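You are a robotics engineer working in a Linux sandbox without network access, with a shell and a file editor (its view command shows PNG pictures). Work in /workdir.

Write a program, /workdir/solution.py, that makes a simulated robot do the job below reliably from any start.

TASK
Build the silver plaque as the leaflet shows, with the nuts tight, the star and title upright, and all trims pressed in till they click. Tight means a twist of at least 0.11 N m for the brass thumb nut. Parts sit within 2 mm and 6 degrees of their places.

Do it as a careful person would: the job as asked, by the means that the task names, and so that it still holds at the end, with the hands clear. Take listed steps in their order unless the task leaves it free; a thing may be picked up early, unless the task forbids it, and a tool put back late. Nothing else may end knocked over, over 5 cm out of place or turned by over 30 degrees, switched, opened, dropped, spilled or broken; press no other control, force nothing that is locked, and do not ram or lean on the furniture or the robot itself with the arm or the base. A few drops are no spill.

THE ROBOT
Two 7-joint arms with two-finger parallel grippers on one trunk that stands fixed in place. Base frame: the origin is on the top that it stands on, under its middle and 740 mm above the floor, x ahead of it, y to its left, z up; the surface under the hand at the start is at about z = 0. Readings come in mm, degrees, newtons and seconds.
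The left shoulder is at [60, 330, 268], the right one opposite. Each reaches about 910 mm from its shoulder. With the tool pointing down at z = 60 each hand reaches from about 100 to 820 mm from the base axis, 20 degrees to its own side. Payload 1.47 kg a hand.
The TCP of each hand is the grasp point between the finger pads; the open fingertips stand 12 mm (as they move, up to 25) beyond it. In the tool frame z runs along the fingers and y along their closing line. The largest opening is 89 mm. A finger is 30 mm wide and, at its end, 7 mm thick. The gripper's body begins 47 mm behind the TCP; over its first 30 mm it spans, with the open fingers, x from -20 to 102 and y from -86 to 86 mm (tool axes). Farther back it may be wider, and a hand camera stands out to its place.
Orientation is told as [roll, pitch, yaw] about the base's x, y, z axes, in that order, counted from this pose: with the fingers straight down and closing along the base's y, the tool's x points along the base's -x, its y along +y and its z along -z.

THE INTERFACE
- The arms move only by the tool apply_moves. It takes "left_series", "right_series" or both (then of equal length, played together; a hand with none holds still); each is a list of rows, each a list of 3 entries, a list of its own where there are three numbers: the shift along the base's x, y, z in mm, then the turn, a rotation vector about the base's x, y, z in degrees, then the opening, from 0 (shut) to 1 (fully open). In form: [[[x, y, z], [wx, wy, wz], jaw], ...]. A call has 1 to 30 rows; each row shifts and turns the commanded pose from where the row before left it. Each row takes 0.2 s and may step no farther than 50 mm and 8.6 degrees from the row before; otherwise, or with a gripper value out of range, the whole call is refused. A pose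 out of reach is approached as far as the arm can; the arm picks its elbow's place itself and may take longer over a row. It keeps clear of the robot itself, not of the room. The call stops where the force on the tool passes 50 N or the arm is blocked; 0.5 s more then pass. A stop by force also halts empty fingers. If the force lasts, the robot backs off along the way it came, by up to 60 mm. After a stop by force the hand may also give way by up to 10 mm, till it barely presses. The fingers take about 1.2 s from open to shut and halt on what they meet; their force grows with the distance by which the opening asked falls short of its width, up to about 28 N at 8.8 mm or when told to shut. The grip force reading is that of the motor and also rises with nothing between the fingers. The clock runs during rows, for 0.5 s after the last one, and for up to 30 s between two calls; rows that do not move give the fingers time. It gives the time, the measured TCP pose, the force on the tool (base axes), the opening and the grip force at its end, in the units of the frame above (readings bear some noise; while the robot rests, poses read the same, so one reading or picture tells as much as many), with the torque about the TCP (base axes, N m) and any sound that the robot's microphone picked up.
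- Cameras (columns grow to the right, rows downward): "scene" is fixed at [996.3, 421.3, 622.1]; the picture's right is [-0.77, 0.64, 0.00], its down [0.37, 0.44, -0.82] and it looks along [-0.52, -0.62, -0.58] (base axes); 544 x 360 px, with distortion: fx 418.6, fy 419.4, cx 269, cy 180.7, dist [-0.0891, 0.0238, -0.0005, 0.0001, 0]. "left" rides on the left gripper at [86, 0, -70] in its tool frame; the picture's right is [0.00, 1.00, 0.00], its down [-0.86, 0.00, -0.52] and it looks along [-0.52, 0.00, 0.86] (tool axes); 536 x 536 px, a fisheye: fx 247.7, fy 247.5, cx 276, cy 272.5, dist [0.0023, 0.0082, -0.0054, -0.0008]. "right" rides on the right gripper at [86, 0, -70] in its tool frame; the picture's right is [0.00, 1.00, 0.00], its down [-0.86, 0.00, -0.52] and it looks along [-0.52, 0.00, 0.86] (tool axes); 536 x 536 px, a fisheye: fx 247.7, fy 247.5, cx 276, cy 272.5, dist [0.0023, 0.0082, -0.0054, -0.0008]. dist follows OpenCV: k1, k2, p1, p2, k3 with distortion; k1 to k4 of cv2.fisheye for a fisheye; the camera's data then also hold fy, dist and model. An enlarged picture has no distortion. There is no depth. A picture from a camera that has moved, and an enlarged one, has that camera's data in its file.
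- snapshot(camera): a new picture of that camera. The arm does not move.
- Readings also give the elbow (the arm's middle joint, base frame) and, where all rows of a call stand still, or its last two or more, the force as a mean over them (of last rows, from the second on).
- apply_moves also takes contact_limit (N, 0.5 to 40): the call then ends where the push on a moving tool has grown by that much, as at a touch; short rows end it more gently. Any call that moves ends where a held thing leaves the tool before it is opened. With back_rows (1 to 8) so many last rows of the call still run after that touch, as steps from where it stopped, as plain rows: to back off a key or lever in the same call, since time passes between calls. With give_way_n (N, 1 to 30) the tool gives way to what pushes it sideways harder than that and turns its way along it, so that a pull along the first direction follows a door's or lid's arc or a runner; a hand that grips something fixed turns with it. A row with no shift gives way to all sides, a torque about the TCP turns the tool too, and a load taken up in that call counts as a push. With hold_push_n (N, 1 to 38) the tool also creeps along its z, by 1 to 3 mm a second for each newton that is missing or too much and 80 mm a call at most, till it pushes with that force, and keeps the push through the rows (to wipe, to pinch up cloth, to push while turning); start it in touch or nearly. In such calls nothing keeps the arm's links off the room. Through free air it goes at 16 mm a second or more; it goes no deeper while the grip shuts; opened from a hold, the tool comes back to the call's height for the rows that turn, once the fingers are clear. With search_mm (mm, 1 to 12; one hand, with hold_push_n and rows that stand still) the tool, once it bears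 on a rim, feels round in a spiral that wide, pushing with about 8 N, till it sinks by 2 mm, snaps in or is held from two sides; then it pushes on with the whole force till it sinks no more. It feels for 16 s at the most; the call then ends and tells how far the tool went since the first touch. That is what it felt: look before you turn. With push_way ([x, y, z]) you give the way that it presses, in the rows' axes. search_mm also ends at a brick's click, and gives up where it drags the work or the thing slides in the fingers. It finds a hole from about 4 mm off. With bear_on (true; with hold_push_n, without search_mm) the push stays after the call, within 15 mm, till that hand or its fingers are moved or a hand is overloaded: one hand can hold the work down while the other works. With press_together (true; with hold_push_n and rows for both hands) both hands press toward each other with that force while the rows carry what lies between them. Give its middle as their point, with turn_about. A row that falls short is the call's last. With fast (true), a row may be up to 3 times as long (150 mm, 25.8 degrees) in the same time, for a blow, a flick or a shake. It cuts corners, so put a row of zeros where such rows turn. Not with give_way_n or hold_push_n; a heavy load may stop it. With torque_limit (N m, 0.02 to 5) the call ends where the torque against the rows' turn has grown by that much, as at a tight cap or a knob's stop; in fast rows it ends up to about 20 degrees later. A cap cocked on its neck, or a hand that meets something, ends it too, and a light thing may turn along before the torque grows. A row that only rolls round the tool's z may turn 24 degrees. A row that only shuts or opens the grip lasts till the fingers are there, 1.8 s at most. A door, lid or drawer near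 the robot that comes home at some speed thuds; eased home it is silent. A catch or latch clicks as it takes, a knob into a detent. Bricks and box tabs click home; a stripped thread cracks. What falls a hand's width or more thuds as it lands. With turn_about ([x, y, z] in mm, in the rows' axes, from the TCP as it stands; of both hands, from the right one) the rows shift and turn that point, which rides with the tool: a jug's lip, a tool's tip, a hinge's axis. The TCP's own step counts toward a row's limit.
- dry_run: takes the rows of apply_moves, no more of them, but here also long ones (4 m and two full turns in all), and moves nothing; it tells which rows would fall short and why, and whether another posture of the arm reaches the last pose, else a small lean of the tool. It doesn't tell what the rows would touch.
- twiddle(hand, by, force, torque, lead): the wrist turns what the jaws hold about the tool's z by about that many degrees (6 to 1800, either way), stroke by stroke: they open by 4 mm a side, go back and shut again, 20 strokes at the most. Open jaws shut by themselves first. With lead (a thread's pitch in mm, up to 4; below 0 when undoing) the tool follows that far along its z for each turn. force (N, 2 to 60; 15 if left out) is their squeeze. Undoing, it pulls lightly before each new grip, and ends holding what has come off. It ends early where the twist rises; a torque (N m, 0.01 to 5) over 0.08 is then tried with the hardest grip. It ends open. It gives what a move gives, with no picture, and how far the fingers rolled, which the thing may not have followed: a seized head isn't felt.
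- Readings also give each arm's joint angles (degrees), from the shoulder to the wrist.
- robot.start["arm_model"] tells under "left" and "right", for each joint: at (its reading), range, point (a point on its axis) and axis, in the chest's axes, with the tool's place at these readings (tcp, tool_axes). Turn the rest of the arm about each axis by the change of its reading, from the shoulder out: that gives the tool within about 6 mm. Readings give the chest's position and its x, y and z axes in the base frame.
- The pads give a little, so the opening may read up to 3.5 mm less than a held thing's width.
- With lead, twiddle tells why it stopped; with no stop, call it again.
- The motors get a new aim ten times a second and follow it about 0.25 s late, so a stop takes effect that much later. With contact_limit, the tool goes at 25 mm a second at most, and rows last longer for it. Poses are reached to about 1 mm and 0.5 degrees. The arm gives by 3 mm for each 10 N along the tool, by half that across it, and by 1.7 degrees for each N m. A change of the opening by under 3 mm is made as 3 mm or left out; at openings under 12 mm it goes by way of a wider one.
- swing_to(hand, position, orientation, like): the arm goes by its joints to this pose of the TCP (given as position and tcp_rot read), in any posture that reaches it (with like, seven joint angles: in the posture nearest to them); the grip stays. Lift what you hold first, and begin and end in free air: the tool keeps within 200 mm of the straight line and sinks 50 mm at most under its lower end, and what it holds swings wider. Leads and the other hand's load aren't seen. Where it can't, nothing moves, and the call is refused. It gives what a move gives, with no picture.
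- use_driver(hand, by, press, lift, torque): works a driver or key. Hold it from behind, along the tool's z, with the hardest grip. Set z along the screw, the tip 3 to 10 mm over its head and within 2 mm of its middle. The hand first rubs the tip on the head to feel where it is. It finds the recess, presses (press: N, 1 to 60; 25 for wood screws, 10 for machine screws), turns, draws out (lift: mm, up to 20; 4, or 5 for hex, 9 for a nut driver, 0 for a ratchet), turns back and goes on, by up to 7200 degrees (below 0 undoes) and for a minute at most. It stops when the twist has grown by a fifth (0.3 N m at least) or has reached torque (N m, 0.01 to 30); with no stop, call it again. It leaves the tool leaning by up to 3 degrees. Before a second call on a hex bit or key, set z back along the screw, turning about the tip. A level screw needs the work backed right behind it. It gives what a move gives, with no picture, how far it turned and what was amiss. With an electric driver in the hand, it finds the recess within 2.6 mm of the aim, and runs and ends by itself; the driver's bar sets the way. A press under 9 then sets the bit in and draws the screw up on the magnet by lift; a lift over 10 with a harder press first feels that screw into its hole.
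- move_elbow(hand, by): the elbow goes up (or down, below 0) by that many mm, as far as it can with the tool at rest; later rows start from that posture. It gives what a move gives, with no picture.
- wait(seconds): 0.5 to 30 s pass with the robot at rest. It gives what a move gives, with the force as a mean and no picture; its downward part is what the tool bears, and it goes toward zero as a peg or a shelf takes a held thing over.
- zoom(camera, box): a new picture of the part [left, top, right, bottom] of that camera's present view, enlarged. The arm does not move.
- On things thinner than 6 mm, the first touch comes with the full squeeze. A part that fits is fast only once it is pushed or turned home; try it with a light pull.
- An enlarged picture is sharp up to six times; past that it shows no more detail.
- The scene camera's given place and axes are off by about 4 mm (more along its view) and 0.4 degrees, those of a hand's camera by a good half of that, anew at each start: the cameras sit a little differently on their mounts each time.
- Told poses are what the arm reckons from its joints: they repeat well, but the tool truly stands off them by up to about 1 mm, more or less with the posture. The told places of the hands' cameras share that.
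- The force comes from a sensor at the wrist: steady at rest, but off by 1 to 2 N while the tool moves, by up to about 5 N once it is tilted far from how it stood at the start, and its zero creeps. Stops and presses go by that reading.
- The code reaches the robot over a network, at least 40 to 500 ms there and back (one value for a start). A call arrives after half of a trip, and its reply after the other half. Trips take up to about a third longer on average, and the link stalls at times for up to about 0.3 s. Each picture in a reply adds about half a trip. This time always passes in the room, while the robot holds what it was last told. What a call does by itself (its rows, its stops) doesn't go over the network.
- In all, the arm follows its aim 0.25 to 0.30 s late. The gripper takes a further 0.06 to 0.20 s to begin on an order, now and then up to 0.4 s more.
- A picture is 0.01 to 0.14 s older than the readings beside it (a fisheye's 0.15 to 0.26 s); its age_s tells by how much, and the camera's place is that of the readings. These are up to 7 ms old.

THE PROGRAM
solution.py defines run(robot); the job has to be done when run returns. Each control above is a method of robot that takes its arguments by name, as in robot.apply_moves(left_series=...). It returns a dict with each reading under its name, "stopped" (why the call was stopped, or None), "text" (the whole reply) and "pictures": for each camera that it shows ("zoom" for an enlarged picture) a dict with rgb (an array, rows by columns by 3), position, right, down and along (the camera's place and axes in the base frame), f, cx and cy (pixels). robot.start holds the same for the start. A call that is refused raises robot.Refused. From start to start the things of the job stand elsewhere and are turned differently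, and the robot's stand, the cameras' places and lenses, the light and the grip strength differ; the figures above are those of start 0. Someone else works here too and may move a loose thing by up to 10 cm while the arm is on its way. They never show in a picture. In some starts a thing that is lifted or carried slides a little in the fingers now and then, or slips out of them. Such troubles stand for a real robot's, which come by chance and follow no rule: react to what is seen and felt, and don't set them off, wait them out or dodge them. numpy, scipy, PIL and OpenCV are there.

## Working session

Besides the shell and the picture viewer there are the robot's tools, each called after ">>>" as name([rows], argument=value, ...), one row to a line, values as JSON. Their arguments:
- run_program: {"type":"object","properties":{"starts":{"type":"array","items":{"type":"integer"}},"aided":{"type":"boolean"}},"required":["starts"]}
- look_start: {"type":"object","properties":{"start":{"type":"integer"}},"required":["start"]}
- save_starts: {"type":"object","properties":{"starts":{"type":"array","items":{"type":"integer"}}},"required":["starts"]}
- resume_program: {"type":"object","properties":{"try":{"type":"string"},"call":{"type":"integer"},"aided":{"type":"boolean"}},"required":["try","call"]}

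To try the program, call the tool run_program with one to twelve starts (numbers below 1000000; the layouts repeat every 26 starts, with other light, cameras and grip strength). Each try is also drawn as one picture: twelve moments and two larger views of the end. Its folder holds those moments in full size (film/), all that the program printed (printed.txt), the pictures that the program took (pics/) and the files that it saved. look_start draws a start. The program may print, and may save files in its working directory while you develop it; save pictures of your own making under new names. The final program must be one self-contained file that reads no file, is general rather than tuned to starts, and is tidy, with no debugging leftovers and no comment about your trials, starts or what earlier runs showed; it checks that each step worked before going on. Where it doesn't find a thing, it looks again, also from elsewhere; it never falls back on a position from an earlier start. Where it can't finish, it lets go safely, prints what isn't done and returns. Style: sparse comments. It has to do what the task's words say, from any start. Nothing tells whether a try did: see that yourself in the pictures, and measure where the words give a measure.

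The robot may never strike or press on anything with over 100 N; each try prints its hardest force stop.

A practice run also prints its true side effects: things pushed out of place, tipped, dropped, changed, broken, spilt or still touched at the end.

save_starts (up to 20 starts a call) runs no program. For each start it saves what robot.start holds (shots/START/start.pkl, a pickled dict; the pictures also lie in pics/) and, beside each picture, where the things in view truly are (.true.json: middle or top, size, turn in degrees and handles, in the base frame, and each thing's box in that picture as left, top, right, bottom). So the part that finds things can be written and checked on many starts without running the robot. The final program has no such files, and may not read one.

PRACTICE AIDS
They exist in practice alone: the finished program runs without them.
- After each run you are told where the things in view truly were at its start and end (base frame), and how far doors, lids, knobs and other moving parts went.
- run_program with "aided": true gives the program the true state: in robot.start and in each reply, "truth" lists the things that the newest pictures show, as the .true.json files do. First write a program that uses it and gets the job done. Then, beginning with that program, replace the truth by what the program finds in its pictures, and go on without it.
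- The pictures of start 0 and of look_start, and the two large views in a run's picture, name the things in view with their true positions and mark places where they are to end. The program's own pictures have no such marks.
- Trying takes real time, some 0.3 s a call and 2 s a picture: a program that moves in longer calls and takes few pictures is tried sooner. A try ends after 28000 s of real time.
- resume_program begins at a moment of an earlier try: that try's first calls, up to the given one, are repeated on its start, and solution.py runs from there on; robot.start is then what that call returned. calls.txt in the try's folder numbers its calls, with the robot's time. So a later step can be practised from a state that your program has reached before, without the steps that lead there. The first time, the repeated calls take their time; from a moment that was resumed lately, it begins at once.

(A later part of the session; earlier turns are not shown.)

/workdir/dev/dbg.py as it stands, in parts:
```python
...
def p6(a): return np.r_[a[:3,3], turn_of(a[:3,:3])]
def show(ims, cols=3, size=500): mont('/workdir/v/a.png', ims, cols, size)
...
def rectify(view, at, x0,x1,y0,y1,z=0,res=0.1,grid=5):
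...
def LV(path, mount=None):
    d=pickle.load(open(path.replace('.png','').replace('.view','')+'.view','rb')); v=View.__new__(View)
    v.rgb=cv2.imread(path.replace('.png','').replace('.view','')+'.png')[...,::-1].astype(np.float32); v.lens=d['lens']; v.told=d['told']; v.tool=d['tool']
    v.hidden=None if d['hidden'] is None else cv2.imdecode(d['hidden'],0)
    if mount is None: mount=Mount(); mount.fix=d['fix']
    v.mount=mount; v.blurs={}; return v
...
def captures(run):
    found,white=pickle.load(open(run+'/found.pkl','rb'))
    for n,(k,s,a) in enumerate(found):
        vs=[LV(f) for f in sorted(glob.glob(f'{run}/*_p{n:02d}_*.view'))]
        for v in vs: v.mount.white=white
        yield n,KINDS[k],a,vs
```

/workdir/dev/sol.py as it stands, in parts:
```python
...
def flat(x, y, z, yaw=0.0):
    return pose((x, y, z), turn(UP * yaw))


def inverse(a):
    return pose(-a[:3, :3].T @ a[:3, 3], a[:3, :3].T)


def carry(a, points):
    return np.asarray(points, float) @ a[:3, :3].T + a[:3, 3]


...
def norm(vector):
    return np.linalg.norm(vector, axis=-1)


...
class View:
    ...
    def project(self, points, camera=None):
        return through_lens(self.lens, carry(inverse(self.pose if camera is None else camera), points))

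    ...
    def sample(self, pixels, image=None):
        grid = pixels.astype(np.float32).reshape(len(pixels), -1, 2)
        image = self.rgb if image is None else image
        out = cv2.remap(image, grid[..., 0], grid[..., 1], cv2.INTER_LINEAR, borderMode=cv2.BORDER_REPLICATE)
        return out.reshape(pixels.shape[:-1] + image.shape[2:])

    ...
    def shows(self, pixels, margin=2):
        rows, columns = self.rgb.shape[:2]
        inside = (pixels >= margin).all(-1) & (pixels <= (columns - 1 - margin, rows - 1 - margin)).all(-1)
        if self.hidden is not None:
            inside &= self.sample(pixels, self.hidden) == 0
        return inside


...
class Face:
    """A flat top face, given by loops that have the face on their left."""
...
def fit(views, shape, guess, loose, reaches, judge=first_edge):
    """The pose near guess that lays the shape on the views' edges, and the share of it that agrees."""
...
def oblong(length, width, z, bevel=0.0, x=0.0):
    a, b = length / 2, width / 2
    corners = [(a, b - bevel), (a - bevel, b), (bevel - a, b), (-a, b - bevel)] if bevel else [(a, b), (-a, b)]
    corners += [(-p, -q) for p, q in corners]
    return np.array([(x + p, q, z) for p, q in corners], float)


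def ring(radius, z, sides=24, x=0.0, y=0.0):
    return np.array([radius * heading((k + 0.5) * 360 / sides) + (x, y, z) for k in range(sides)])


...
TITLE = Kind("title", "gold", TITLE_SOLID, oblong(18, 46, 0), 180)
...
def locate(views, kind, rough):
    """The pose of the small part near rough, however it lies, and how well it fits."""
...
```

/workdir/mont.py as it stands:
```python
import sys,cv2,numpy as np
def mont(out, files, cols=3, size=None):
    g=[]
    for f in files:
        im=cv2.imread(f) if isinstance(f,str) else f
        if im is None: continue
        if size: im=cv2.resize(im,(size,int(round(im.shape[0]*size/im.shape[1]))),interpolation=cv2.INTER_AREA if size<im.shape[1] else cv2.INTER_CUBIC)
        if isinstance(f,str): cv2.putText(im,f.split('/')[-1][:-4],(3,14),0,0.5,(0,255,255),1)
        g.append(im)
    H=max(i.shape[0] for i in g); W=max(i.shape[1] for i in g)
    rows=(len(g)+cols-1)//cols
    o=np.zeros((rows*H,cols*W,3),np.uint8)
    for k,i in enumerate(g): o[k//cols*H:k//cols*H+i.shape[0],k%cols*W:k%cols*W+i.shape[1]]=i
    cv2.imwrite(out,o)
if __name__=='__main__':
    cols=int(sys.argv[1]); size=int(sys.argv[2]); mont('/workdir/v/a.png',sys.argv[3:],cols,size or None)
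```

```bash
cd /workdir; cut -c1-260 runs/017_start15/log.txt | sed 's/the commanded pose.*//' ; ls runs/017_start15 | grep png
```

```text
silver [420.5  -34.8   41.13   0.01  -0.   179.08] 0.9133563197161595
nut [513.74 213.83   6.15   0.     0.     0.  ] 0 0.77
at l 738.7 [513.6, 214.0, 35.6] [0.2, 0.0, 90.0] F [0.1, -0.2, 0.7] T [0.03, 0.02, 0.02] gap 26.5 0.1 []
grip l 740.3 [514.1, 214.9, 35.6] [0.2, 0.0, 90.0] F [0.0, 0.1, 0.7] T [0.01, 0.03, 0.03] gap 18.1 22.0 []
lift l 743.4 [513.7, 214.2, 131.0] [0.1, 0.0, 90.0] F [0.3, -0.2, 0.7] T [0.02, 0.07, 0.02] gap 18.1 21.6 []
held [   1.07    0.     29.45 -127.18  127.18    0.22] [   1.25   -0.13   29.06 -126.89  126.94    0.48] 0.8157590381427087
hover l 756.4 [363.5, -0.1, 93.9] [0.0, -0.3, -109.8] F [0.2, -0.2, 1.0] T [0.03, 0.05, 0.02] gap 18.1 22.1 []
  off [ 0.32  0.13 -0.33] [ 0.28 -0.1  -0.2 ]
in l 758.4 [363.5, -0.1, 89.4] [0.1, -0.3, -109.8] F [-0.2, 0.4, 1.1] T [-0.03, -0.01, 0.03] gap 18.1 22.3 ['stopped in row 6 (left hand): the force on the tool changed ']
  z off -2.1624470911324636 [154.7, -29.8, -105.2, 129.9, -39.4, 48.7, 146.0]
stroke0 l 762.1 [364.1, -0.0, 88.9] [0.0, -0.2, 43.3] F [0.4, 0.1, 0.7] T [-0.01, 0.07, 0.02] gap 18.1 17.2 []
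stroke1 l 769.0 [362.6, 1.3, 88.6] [0.0, -0.1, 42.4] F [-2.1, 2.1, 2.2] T [-0.04, 0.09, 0.04] gap 16.8 17.9 []
stroke2 l 776.8 [365.9, 1.1, 86.4] [0.0, 0.1, 43.4] F [0.4, 2.4, 1.4] T [0.03, 0.01, 0.04] gap 18.1 18.7 []
stroke3 l 783.9 [363.1, 1.3, 86.8] [0.0, -0.1, 42.7] F [-2.1, 3.0, 4.3] T [0.03, 0.07, 0.04] gap 16.8 16.7 []
stroke4 l 791.8 [365.1, 0.6, 85.9] [-0.3, 0.3, 43.5] F [0.9, 2.0, 1.2] T [0.05, 0.0, 0.01] gap 18.1 15.6 []
stroke5 l 799.1 [362.9, 1.5, 86.5] [0.3, -0.4, 42.6] F [-2.1, 2.8, 1.7] T [-0.01, 0.03, 0.04] gap 16.8 16.6 []
stroke6 l 806.8 [365.2, 0.7, 84.7] [-0.3, 0.1, 43.4] F [0.5, 1.0, 0.8] T [-0.03, 0.05, 0.01] gap 18.1 16.0 []
stroke7 l 814.5 [363.3, 1.4, 85.1] [0.2, 0.0, 42.6] F [-2.2, 2.4, 1.9] T [0.01, 0.01, 0.02] gap 16.8 16.5 []
stroke8 l 821.7 [365.2, 0.2, 83.2] [-0.2, -0.1, 43.5] F [1.7, -0.3, 2.4] T [0.06, 0.01, 0.01] gap 18.1 18.3 []
stroke9 l 828.8 [362.1, 2.0, 83.7] [0.5, 0.4, 42.3] F [-2.5, 2.4, 1.5] T [0.06, 0.02, 0.04] gap 16.8 16.8 []
stroke10 l 836.4 [365.9, 0.1, 83.1] [-0.7, 0.0, 89.0] F [-1.8, -0.9, 0.8] T [0.02, 0.06, -0.13] gap 17.2 15.2 ['stopped in row 10 (left hand): the torque grew by the amount asked; 
wait l 837.7 [366.3, 0.7, 83.1] [-0.7, 0.1, 89.1] F [-1.5, -1.8, 0.9] T [-0.05, 0.09, -0.06] gap 17.2 15.1 []
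wait l 839.0 [366.3, 0.7, 83.1] [-0.7, 0.1, 89.1] F [-1.4, -1.7, 0.9] T [-0.06, 0.1, -0.03] gap 17.2 15.2 []
zero l 846.1 [364.5, 2.9, 82.9] [0.2, -0.2, -109.8] F [0.4, 0.2, 0.7] T [-0.03, 0.05, 0.02] gap 23.5 0.5 []
slow0 l 850.8 [366.2, 2.3, 83.6] [0.3, -0.2, -118.4] F [0.5, -0.3, 1.1] T [-0.02, 0.05, -0.04] gap 17.6 27.9 ['stopped in row 6 (left hand): the torque grew by the amount asked; 
slow1 l 852.1 [366.2, 2.2, 83.6] [0.3, -0.2, -119.0] F [0.3, -0.5, 1.4] T [0.03, 0.04, -0.03] gap 17.6 27.8 ['stopped in row 2 (left hand): the torque grew by the amount asked; 
slow2 l 853.3 [366.2, 2.2, 83.6] [0.2, -0.2, -119.1] F [0.2, -0.1, 1.4] T [0.01, 0.07, 0.03] gap 17.6 28.1 ['stopped in row 2 (left hand): the torque grew by the amount asked; 
slow3 l 854.5 [366.3, 2.3, 83.6] [0.2, -0.3, -120.0] F [0.3, -0.5, 1.2] T [0.04, 0.08, -0.03] gap 17.6 28.1 ['stopped in row 2 (left hand): the torque grew by the amount asked; 
zero l 855.8 [366.2, 2.3, 83.5] [0.2, -0.3, -120.0] F [0.2, -0.1, 0.9] T [0.02, 0.05, 0.02] gap 23.5 0.0 []
silver [421.52 -37.1   41.16   0.01   0.   176.49] 0.9075602482411839
real 597.3020887374878
nut [469.65 104.49   6.02   0.     0.     0.  ] 0 0.81
at l 878.4 [469.4, 104.4, 36.9] [0.1, 0.0, 90.2] F [-0.7, 1.4, 5.2] T [0.01, 0.11, 0.0] gap 26.9 0.5 []
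grip l 879.9 [469.4, 103.9, 36.8] [0.2, 0.1, 90.2] F [-1.4, 0.4, 5.8] T [0.08, 0.14, 0.01] gap 16.8 18.7 []
lift l 883.0 [469.6, 104.8, 130.6] [0.1, 0.0, 90.2] F [0.3, -0.2, 0.5] T [0.05, 0.05, 0.01] gap 16.8 18.0 []
held [  -0.64    0.     30.78 -127.35  126.91    0.11] [  -0.28   -0.12   30.55 -127.38  127.01    0.13] 0.8701600617521165
hover l 896.0 [480.8, -5.4, 94.6] [0.1, 0.1, -110.1] F [0.2, 0.1, 0.7] T [-0.01, 0.03, 0.01] gap 16.8 18.5 []
  off [-0.1  -0.07  0.45] [-0.06  0.13  0.1 ]
in l 897.7 [480.6, -5.3, 93.4] [0.0, 0.1, -110.1] F [0.1, 0.1, 1.2] T [0.02, 0.07, 0.02] gap 16.8 18.1 ['stopped in row 4 (left hand): the force on the tool changed ']
  z off 0.3468013790497082 [167.3, -38.6, -120.7, 108.7, -40.2, 56.5, 135.0]
stroke0 l 900.9 [480.0, -5.3, 90.4] [0.1, 0.1, 42.5] F [-2.4, -1.2, 2.1] T [0.01, 0.05, 0.04] gap 16.8 18.0 []
stroke1 l 908.7 [482.4, -4.8, 91.0] [0.2, 0.1, 43.3] F [2.7, 1.0, 1.0] T [-0.01, 0.01, 0.04] gap 17.6 22.5 []
stroke2 l 916.2 [480.1, -6.6, 91.4] [-0.2, -0.2, 42.8] F [2.0, -0.1, 2.0] T [-0.04, -0.06, 0.03] gap 17.2 18.2 []
stroke3 l 923.9 [480.4, -4.9, 89.7] [0.3, 0.3, 43.1] F [-1.8, 1.7, 2.2] T [0.03, 0.09, 0.02] gap 18.1 22.9 []
stroke4 l 931.6 [481.6, -6.2, 90.3] [-0.3, -0.1, 43.1] F [3.4, 1.0, 2.1] T [0.0, 0.04, 0.04] gap 18.1 20.5 []
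stroke5 l 939.0 [478.9, -5.5, 88.9] [0.4, 0.2, 43.0] F [-2.4, 1.4, 2.0] T [0.02, 0.07, 0.04] gap 16.8 22.4 []
stroke6 l 946.5 [482.7, -5.9, 89.4] [-0.5, -0.4, 43.1] F [2.7, 0.8, 2.0] T [-0.04, -0.08, 0.03] gap 18.1 24.8 []
stroke7 l 953.9 [478.8, -5.8, 88.0] [0.0, 0.0, 42.8] F [-0.2, 0.5, 0.8] T [0.01, 0.02, 0.01] gap 17.2 23.0 []
stroke8 l 961.4 [480.3, -6.0, 88.0] [0.2, 0.2, 43.1] F [-1.3, 1.8, 3.1] T [-0.03, 0.05, 0.01] gap 18.1 24.4 []
stroke9 l 969.0 [480.6, -5.1, 87.1] [-0.2, -0.2, 43.1] F [-0.2, -0.2, 0.9] T [0.04, 0.06, 0.01] gap 17.6 19.0 []
stroke10 l 976.7 [481.5, -5.8, 86.6] [0.0, 0.0, 42.8] F [0.6, 1.0, 3.0] T [0.06, 0.06, 0.08] gap 17.2 19.8 []
stroke11 l 982.8 [479.3, -6.3, 86.5] [0.1, 0.4, -144.6] F [0.1, 0.2, 1.3] T [0.01, 0.16, -0.07] gap 17.2 20.5 ['stopped in row 4 (left hand): the torque grew by the amount asked; 
wait l 984.1 [479.3, -6.3, 86.5] [0.1, 0.4, -144.5] F [-1.1, -0.8, 0.9] T [0.02, 0.17, -0.01] gap 17.2 20.6 []
wait l 985.4 [479.4, -6.3, 86.5] [0.1, 0.3, -144.4] F [-1.6, -0.6, 1.0] T [-0.01, 0.2, 0.0] gap 17.2 19.6 []
zero l 989.4 [481.1, -5.3, 86.8] [-0.1, -0.1, -109.9] F [0.4, 0.0, 1.1] T [0.01, 0.07, 0.01] gap 23.9 0.0 []
slow0 l 992.2 [481.8, -5.6, 86.6] [-0.2, -0.1, -111.0] F [0.2, 0.7, 1.2] T [-0.05, 0.09, -0.02] gap 17.6 28.0 ['stopped in row 3 (left hand): the torque grew by the amount asked; 
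slow1 l 993.5 [481.8, -5.7, 86.6] [-0.2, -0.1, -111.5] F [0.4, -0.2, 1.2] T [0.02, 0.06, -0.02] gap 17.6 27.2 ['stopped in row 2 (left hand): the torque grew by the amount asked; 
slow2 l 994.7 [481.8, -5.8, 86.6] [-0.1, -0.2, -111.5] F [0.5, -0.1, 1.5] T [0.0, 0.08, -0.02] gap 17.6 27.9 ['stopped in row 2 (left hand): the torque grew by the amount asked; 
slow3 l 995.9 [481.7, -5.8, 86.6] [-0.1, -0.2, -111.9] F [0.6, 0.4, 1.8] T [0.0, 0.11, -0.02] gap 17.6 27.7 ['stopped in row 2 (left hand): the torque grew by the amount asked; 
zero l 997.7 [481.7, -5.8, 86.5] [-0.1, -0.2, -111.9] F [0.5, 0.1, 1.1] T [0.0, 0.09, 0.03] gap 23.5 0.1 []
silver [421.39 -37.27  41.24   0.     0.   177.19] 0.2190570923178764
real 1182.3499402999878
title [403.25 256.2   10.75   0.     0.   127.39] 0 0.78
at l 1017.4 [404.0, 256.5, 36.2] [0.1, 0.3, -142.5] F [0.2, 0.0, 1.1] T [0.01, 0.05, 0.02] gap 23.5 0.1 []
grip l 1019.1 [403.9, 256.4, 36.2] [0.1, 0.3, -142.5] F [0.2, 0.0, 1.0] T [0.01, 0.06, 0.03] gap 16.8 25.2 []
lift l 1022.1 [404.3, 256.3, 129.2] [0.1, 0.3, -142.4] F [0.4, 0.3, 0.8] T [-0.03, 0.08, 0.01] gap 16.8 24.8 []
held [  -0.77    0.     25.45 -127.2   126.95   -0.22] [   0.33   -0.06   24.92 -125.35  125.2    -2.86] 0.8531028821047507
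hover l 1034.4 [466.1, -38.8, 79.4] [0.1, 0.1, 87.1] F [0.5, 0.1, 0.9] T [-0.01, 0.09, 0.02] gap 16.8 24.7 []
  off [ 0.24 -0.3  -0.25] [ 0.09 -0.1   0.16]
in l 1036.9 [466.3, -39.2, 76.0] [0.1, 0.1, 87.1] F [0.3, 0.3, 1.5] T [-0.05, 0.07, 0.02] gap 16.8 25.0 ['stopped in row 6 (left hand): the force on the tool changed ']
  z off 4.849264774521927
push8 l 1040.0 [467.1, -40.1, 76.0] [0.0, 0.4, 87.1] F [0.0, 0.4, 7.0] T [-0.08, 0.07, 0.02] gap 16.8 25.5 []
  z off 4.849264774521927
push15 l 1042.5 [467.6, -40.6, 75.9] [-0.2, 0.5, 87.2] F [-0.4, 2.6, 15.1] T [0.0, 0.08, 0.01] gap 16.8 25.2 []
  z off 4.749264774521933
push25 l 1045.0 [468.4, -41.1, 76.0] [-0.4, 0.4, 87.3] F [-0.9, 7.1, 25.5] T [0.11, 0.13, 0.02] gap 16.8 25.3 []
  z off 4.849264774521927
push36 l 1047.4 [469.5, -42.2, 75.2] [-0.6, 0.7, 87.3] F [-1.8, 7.4, 34.7] T [0.15, 0.15, 0.04] gap 16.8 24.9 []
  z off 4.04926477452193
top l 1059.7 [466.1, -39.6, 79.2] [0.1, 0.0, 90.2] F [0.6, 0.2, 1.5] T [-0.04, 0.11, 0.03] gap 0.0 21.5 ['stopped in row 8 (left hand): the force on the tool changed ']
  z off 0.6729091791008415
press l 1063.0 [466.6, -40.1, 77.7] [-0.2, -0.2, 90.1] F [-8.8, 16.6, 37.6] T [0.38, 0.35, 0.01] gap 0.0 22.2 ['heard: snap']
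  z off -0.8270908208991585
001_silver.png
002_p_nut.png
003_p_nut.png
004_p_nut.png
005_held.png
006_tw.png
007_silver.png
008_p_nut.png
009_p_nut.png
010_p_nut.png
011_held.png
012_tw.png
013_silver.png
014_p_title.png
015_p_title.png
016_p_title.png
017_held.png
018_hover.png
019_in.png
020_pushed.png
021_after.png
film.png
```

```bash
cd /workdir; tail -7 runs/017_start15/calls.txt; python3 -c "
from mont import mont
import glob
fs=['006_tw','012_tw','013_silver','017_held','018_hover','019_in','020_pushed','021_after','014_p_title']
mont('v/a.png',['runs/017_start15/'+f+'.png' for f in fs],3,400)"
```

```text
589 1055.8 s apply_moves
590 1057.3 s apply_moves
591 1059.7 s apply_moves
592 1063.0 s apply_moves
593 1064.3 s apply_moves
594 1065.7 s apply_moves
595 1067.0 s apply_moves
```

View /workdir/v/a.png

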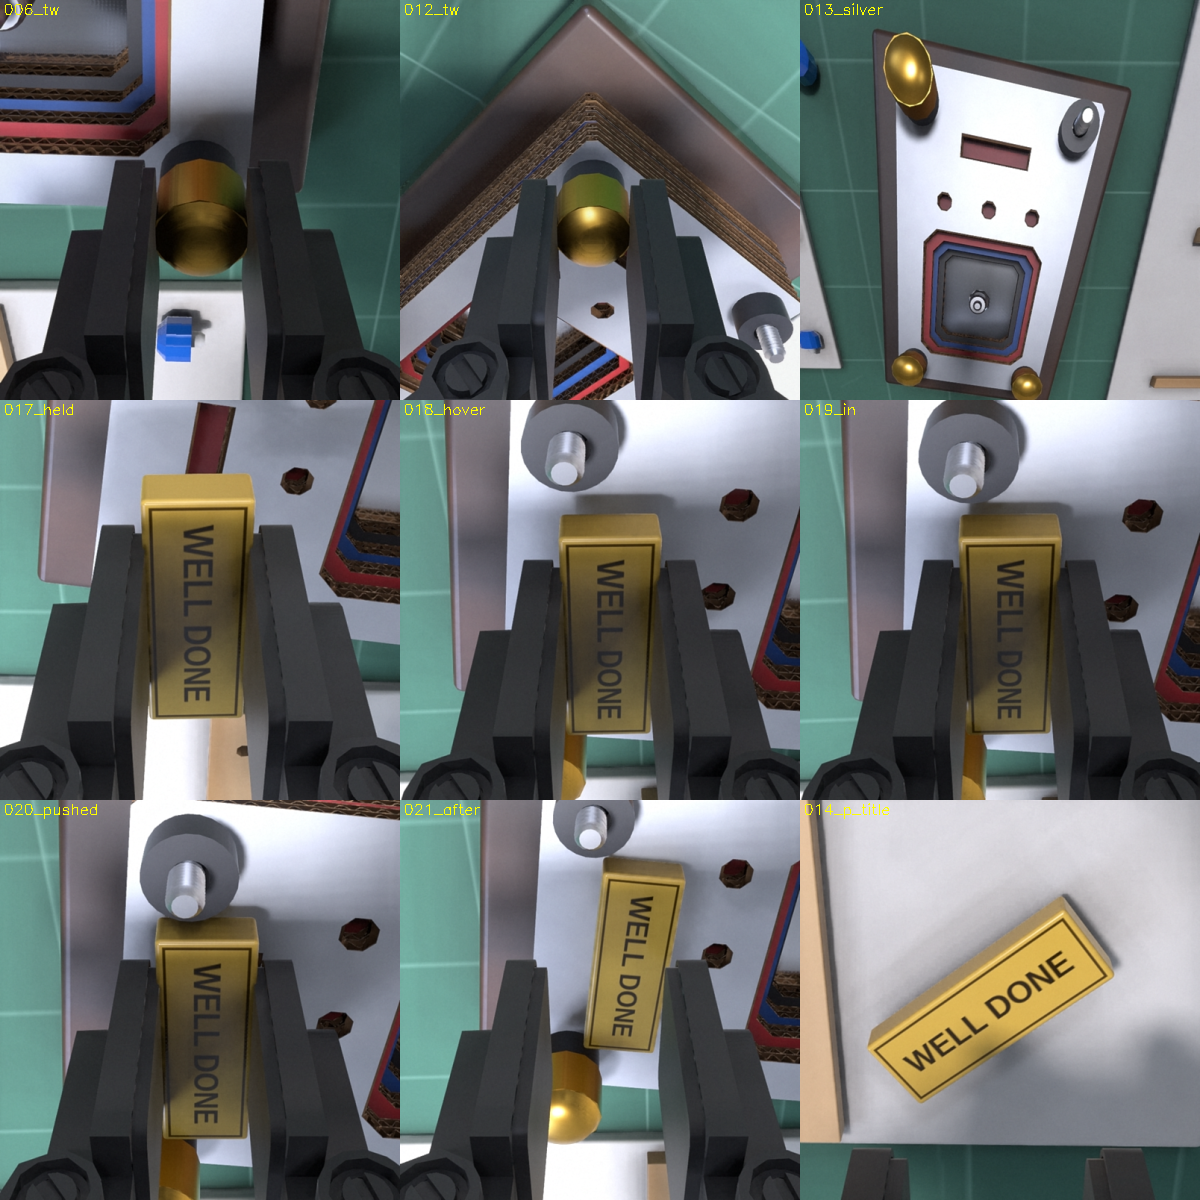

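```bash
cd /workdir
grep -o 'real [0-9.]*' runs/011_start15/printed.txt; cat > /tmp/t11.py <<'EOF'
import sys; sys.path.insert(0,'/workdir/dev')
from dbg import *
ims=[]
for s in (2,5,9,12,17,23):
    vs=[LV(f) for f in sorted(glob.glob(f'/workdir/runs/013_start{s}/*tile.view'))]
    c=np.mean([v.tool[:3,3] for v in vs],0)
    X,Y=np.meshgrid(np.arange(290,680,.75),np.arange(c[1]-215,c[1]+215,.75),indexing='ij'); P=np.dstack([X,Y,X*0+10])
    out=np.zeros(X.shape+(3,),np.float32); best=np.full(X.shape,1e9)
    for v in vs:
        u=v.project(P); d=norm(P-v.tool[:3,3]); d[~v.shows(u,0)]=1e9; m=d<best; out[m]=v.sample(u)[m]; best[m]=d[m]
    ims.append(out[...,::-1].astype(np.uint8))
show(ims,3,500)
EOF
python3 /tmp/t11.py
```

```text
real 78.74762487411499
real 137.08121609687805
real 194.2188220024109
real 246.23866748809814
real 313.3520803451538
real 392.95152592658997
```

View /workdir/v/a.png

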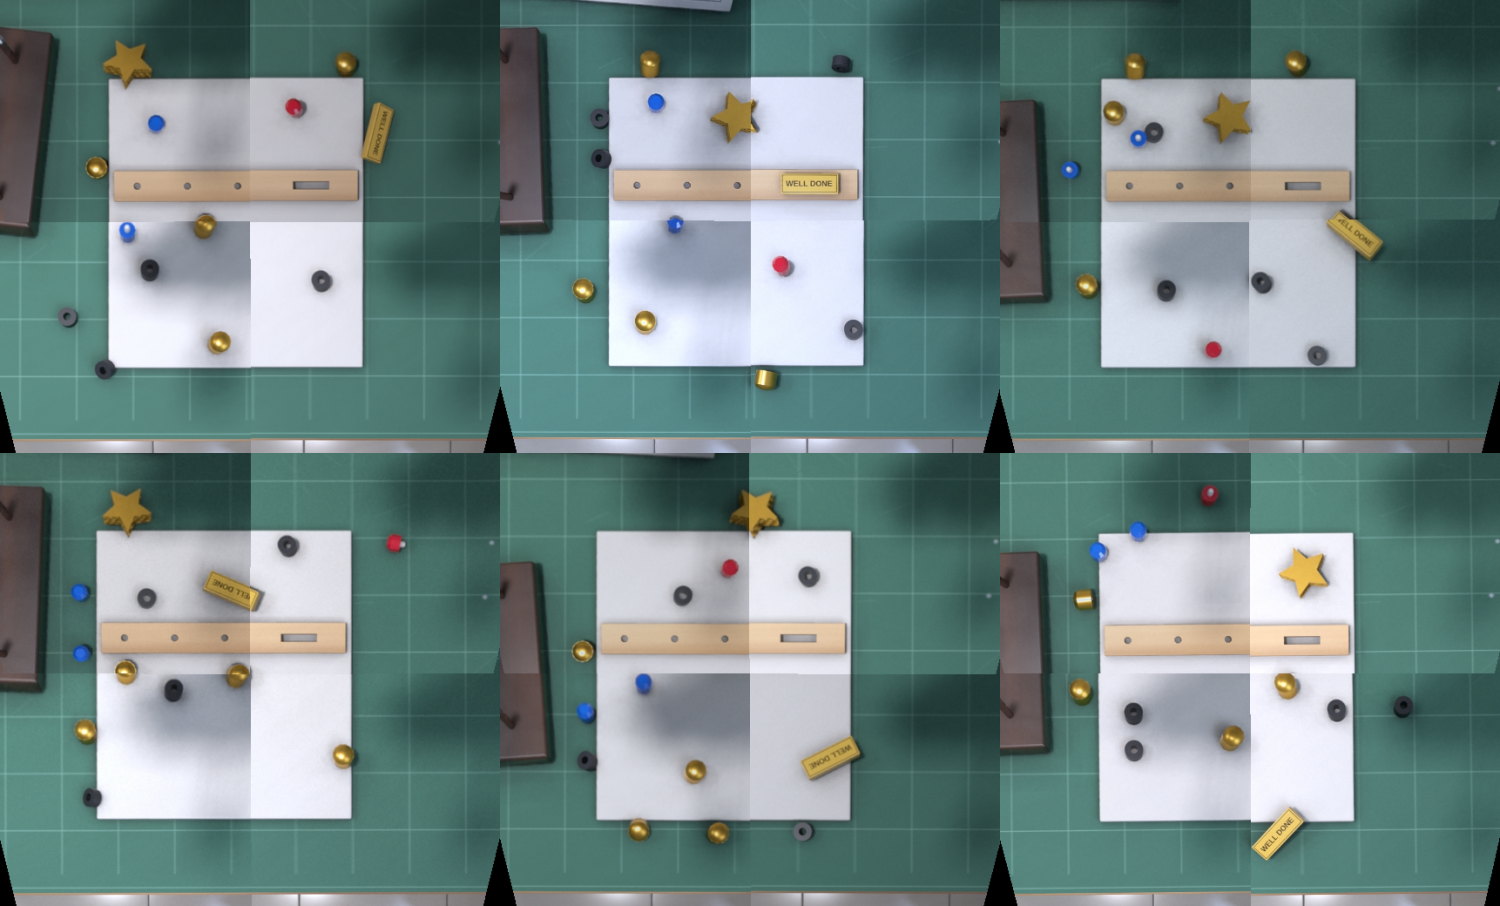

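```bash
cd /workdir; cat > /tmp/t12.py <<'EOF'
import sys; sys.path.insert(0,'/workdir/dev')
from dbg import *
def line(p,q):
    f=Face([[p,q,q+np.array([0,0,0.])]]) if 0 else Face.__new__(Face)
    p,q=np.array(p,float),np.array(q,float); n=int(norm(q-p)/2); f.points=p+(q-p)*((np.arange(n)+.5)/n)[:,None]; f.tangents=np.tile((q-p)/norm(q-p),(n,1)); return f
for s in (2,9,12,17,23):
    vs=[LV(f) for f in sorted(glob.glob(f'/workdir/runs/013_start{s}/*tile.view'))]
    c=np.mean([v.tool[:3,3] for v in vs],0)
    allv=vs+[LV(f) for f in sorted(glob.glob(f'/workdir/runs/013_start{s}/*_p*.view'))]
    strip=Face([oblong(26,210,14)])
    at,q=fit(vs,strip,flat(450,c[1]-15,0),(15,15,0,0,0,2),(16,8,4,2,1,1))
    out=[]
    for p,q_ in [((13,-100,14),(13,100,14)),((-13,100,14),(-13,-100,14)),((12,105,14),(-12,105,14)),((-12,-105,14),(12,-105,14)),((155,-100,6),(155,100,6)),((-93,100,6),(-93,-100,6)),((150,109,6),(-90,109,6)),((-90,-109,6),(150,-109,6))]:
        f=line(p,q_); isx=p[0]==q_[0]; a,qq=fit(allv,f,at,(3*isx,3*(not isx),0,0,0,0),(3,2,1,1)); out.append(carry(inverse(at)@a,p)[0 if isx else 1])
    holes=[]
    for y in (-85,-42,1):
        f=Face([ring(3.2,14,8,0,y)[::-1]],0.6); a,qq=fit(allv,f,at,(3,3,0,0,0,0),(3,2,1,1)); holes+=list(carry(inverse(at)@a,(0,y,14))[:2])
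    print(s,p6(at),round(q,2),np.array(out),np.array(holes))
    if s==12:
        a,qq=fit(allv,strip,at,(1,1,2,0,0,1),(2,1,1)); print('z',p6(a))
        a,qq=fit(allv,Face([oblong(248,218,6,0,31)]),at,(1,1,2,0,0,1),(2,1,1)); print('z',p6(a))
        im=rectify(vs[0],at,-30,30,-110,10,14,0.12)
ims=[]
for s in (12,5,17):
    for n,k,a,vs in captures(f'/workdir/runs/013_start{s}'):
        if k is TITLE:
            b,q=locate(vs,k,a[:3,3]); print(p6(b),q); ims.append(np.vstack([rectify(v,b@flat(0,0,0,90),-28,28,-12,12,8,0.1) for v in vs]))
show([im]+ims,4,480)
EOF
python3 /tmp/t12.py
```

```text
2 [450.62 184.2    0.     0.     0.     0.27] 0.41 [  13.1   -12.99  104.84 -104.6   154.66  -95.08  109.65 -109.55] [ -0.72 -84.58   0.55 -41.81  -0.35   0.74]
9 [450.71 284.39   0.     0.     0.    -0.03] 0.44 [  12.98  -13.06  104.88 -104.49  154.1   -95.26  110.04 -109.41] [ -0.43 -84.31  -0.45 -41.65  -0.5    1.25]
12 [449.84 288.76  -0.     0.     0.     0.01] 0.49 [  13.04  -13.03  104.91 -105.52  154.16  -95.21  109.88 -109.84] [ -0.47 -85.19  -0.29 -42.89  -0.13   0.7 ]
z [449.06 288.54  -2.59   0.     0.    -0.18]
z [448.93 287.93  -0.13   0.     0.     0.02]
17 [451.29 184.21   0.     0.     0.    -0.32] 0.56 [  13.04  -13.15  104.85 -105.53  153.46  -95.83  109.96 -109.15] [ -0.74 -84.62  -0.31 -41.7   -0.52   0.9 ]
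23 [452.36 233.78   0.     0.     0.     0.44] 0.42 [  12.9   -12.73  104.5  -104.65  152.99  -96.    111.27 -107.99] [  0.48 -84.88   0.34 -42.33   0.73   1.02]
[410.29 295.    12.     0.     0.   156.8 ] 0.5636562887008949
[449.51 251.29  10.89   0.     0.    -0.26] 0.8150729516528681
[554.39 277.96  11.69   0.     0.    26.52] 0.5890513531753104
```

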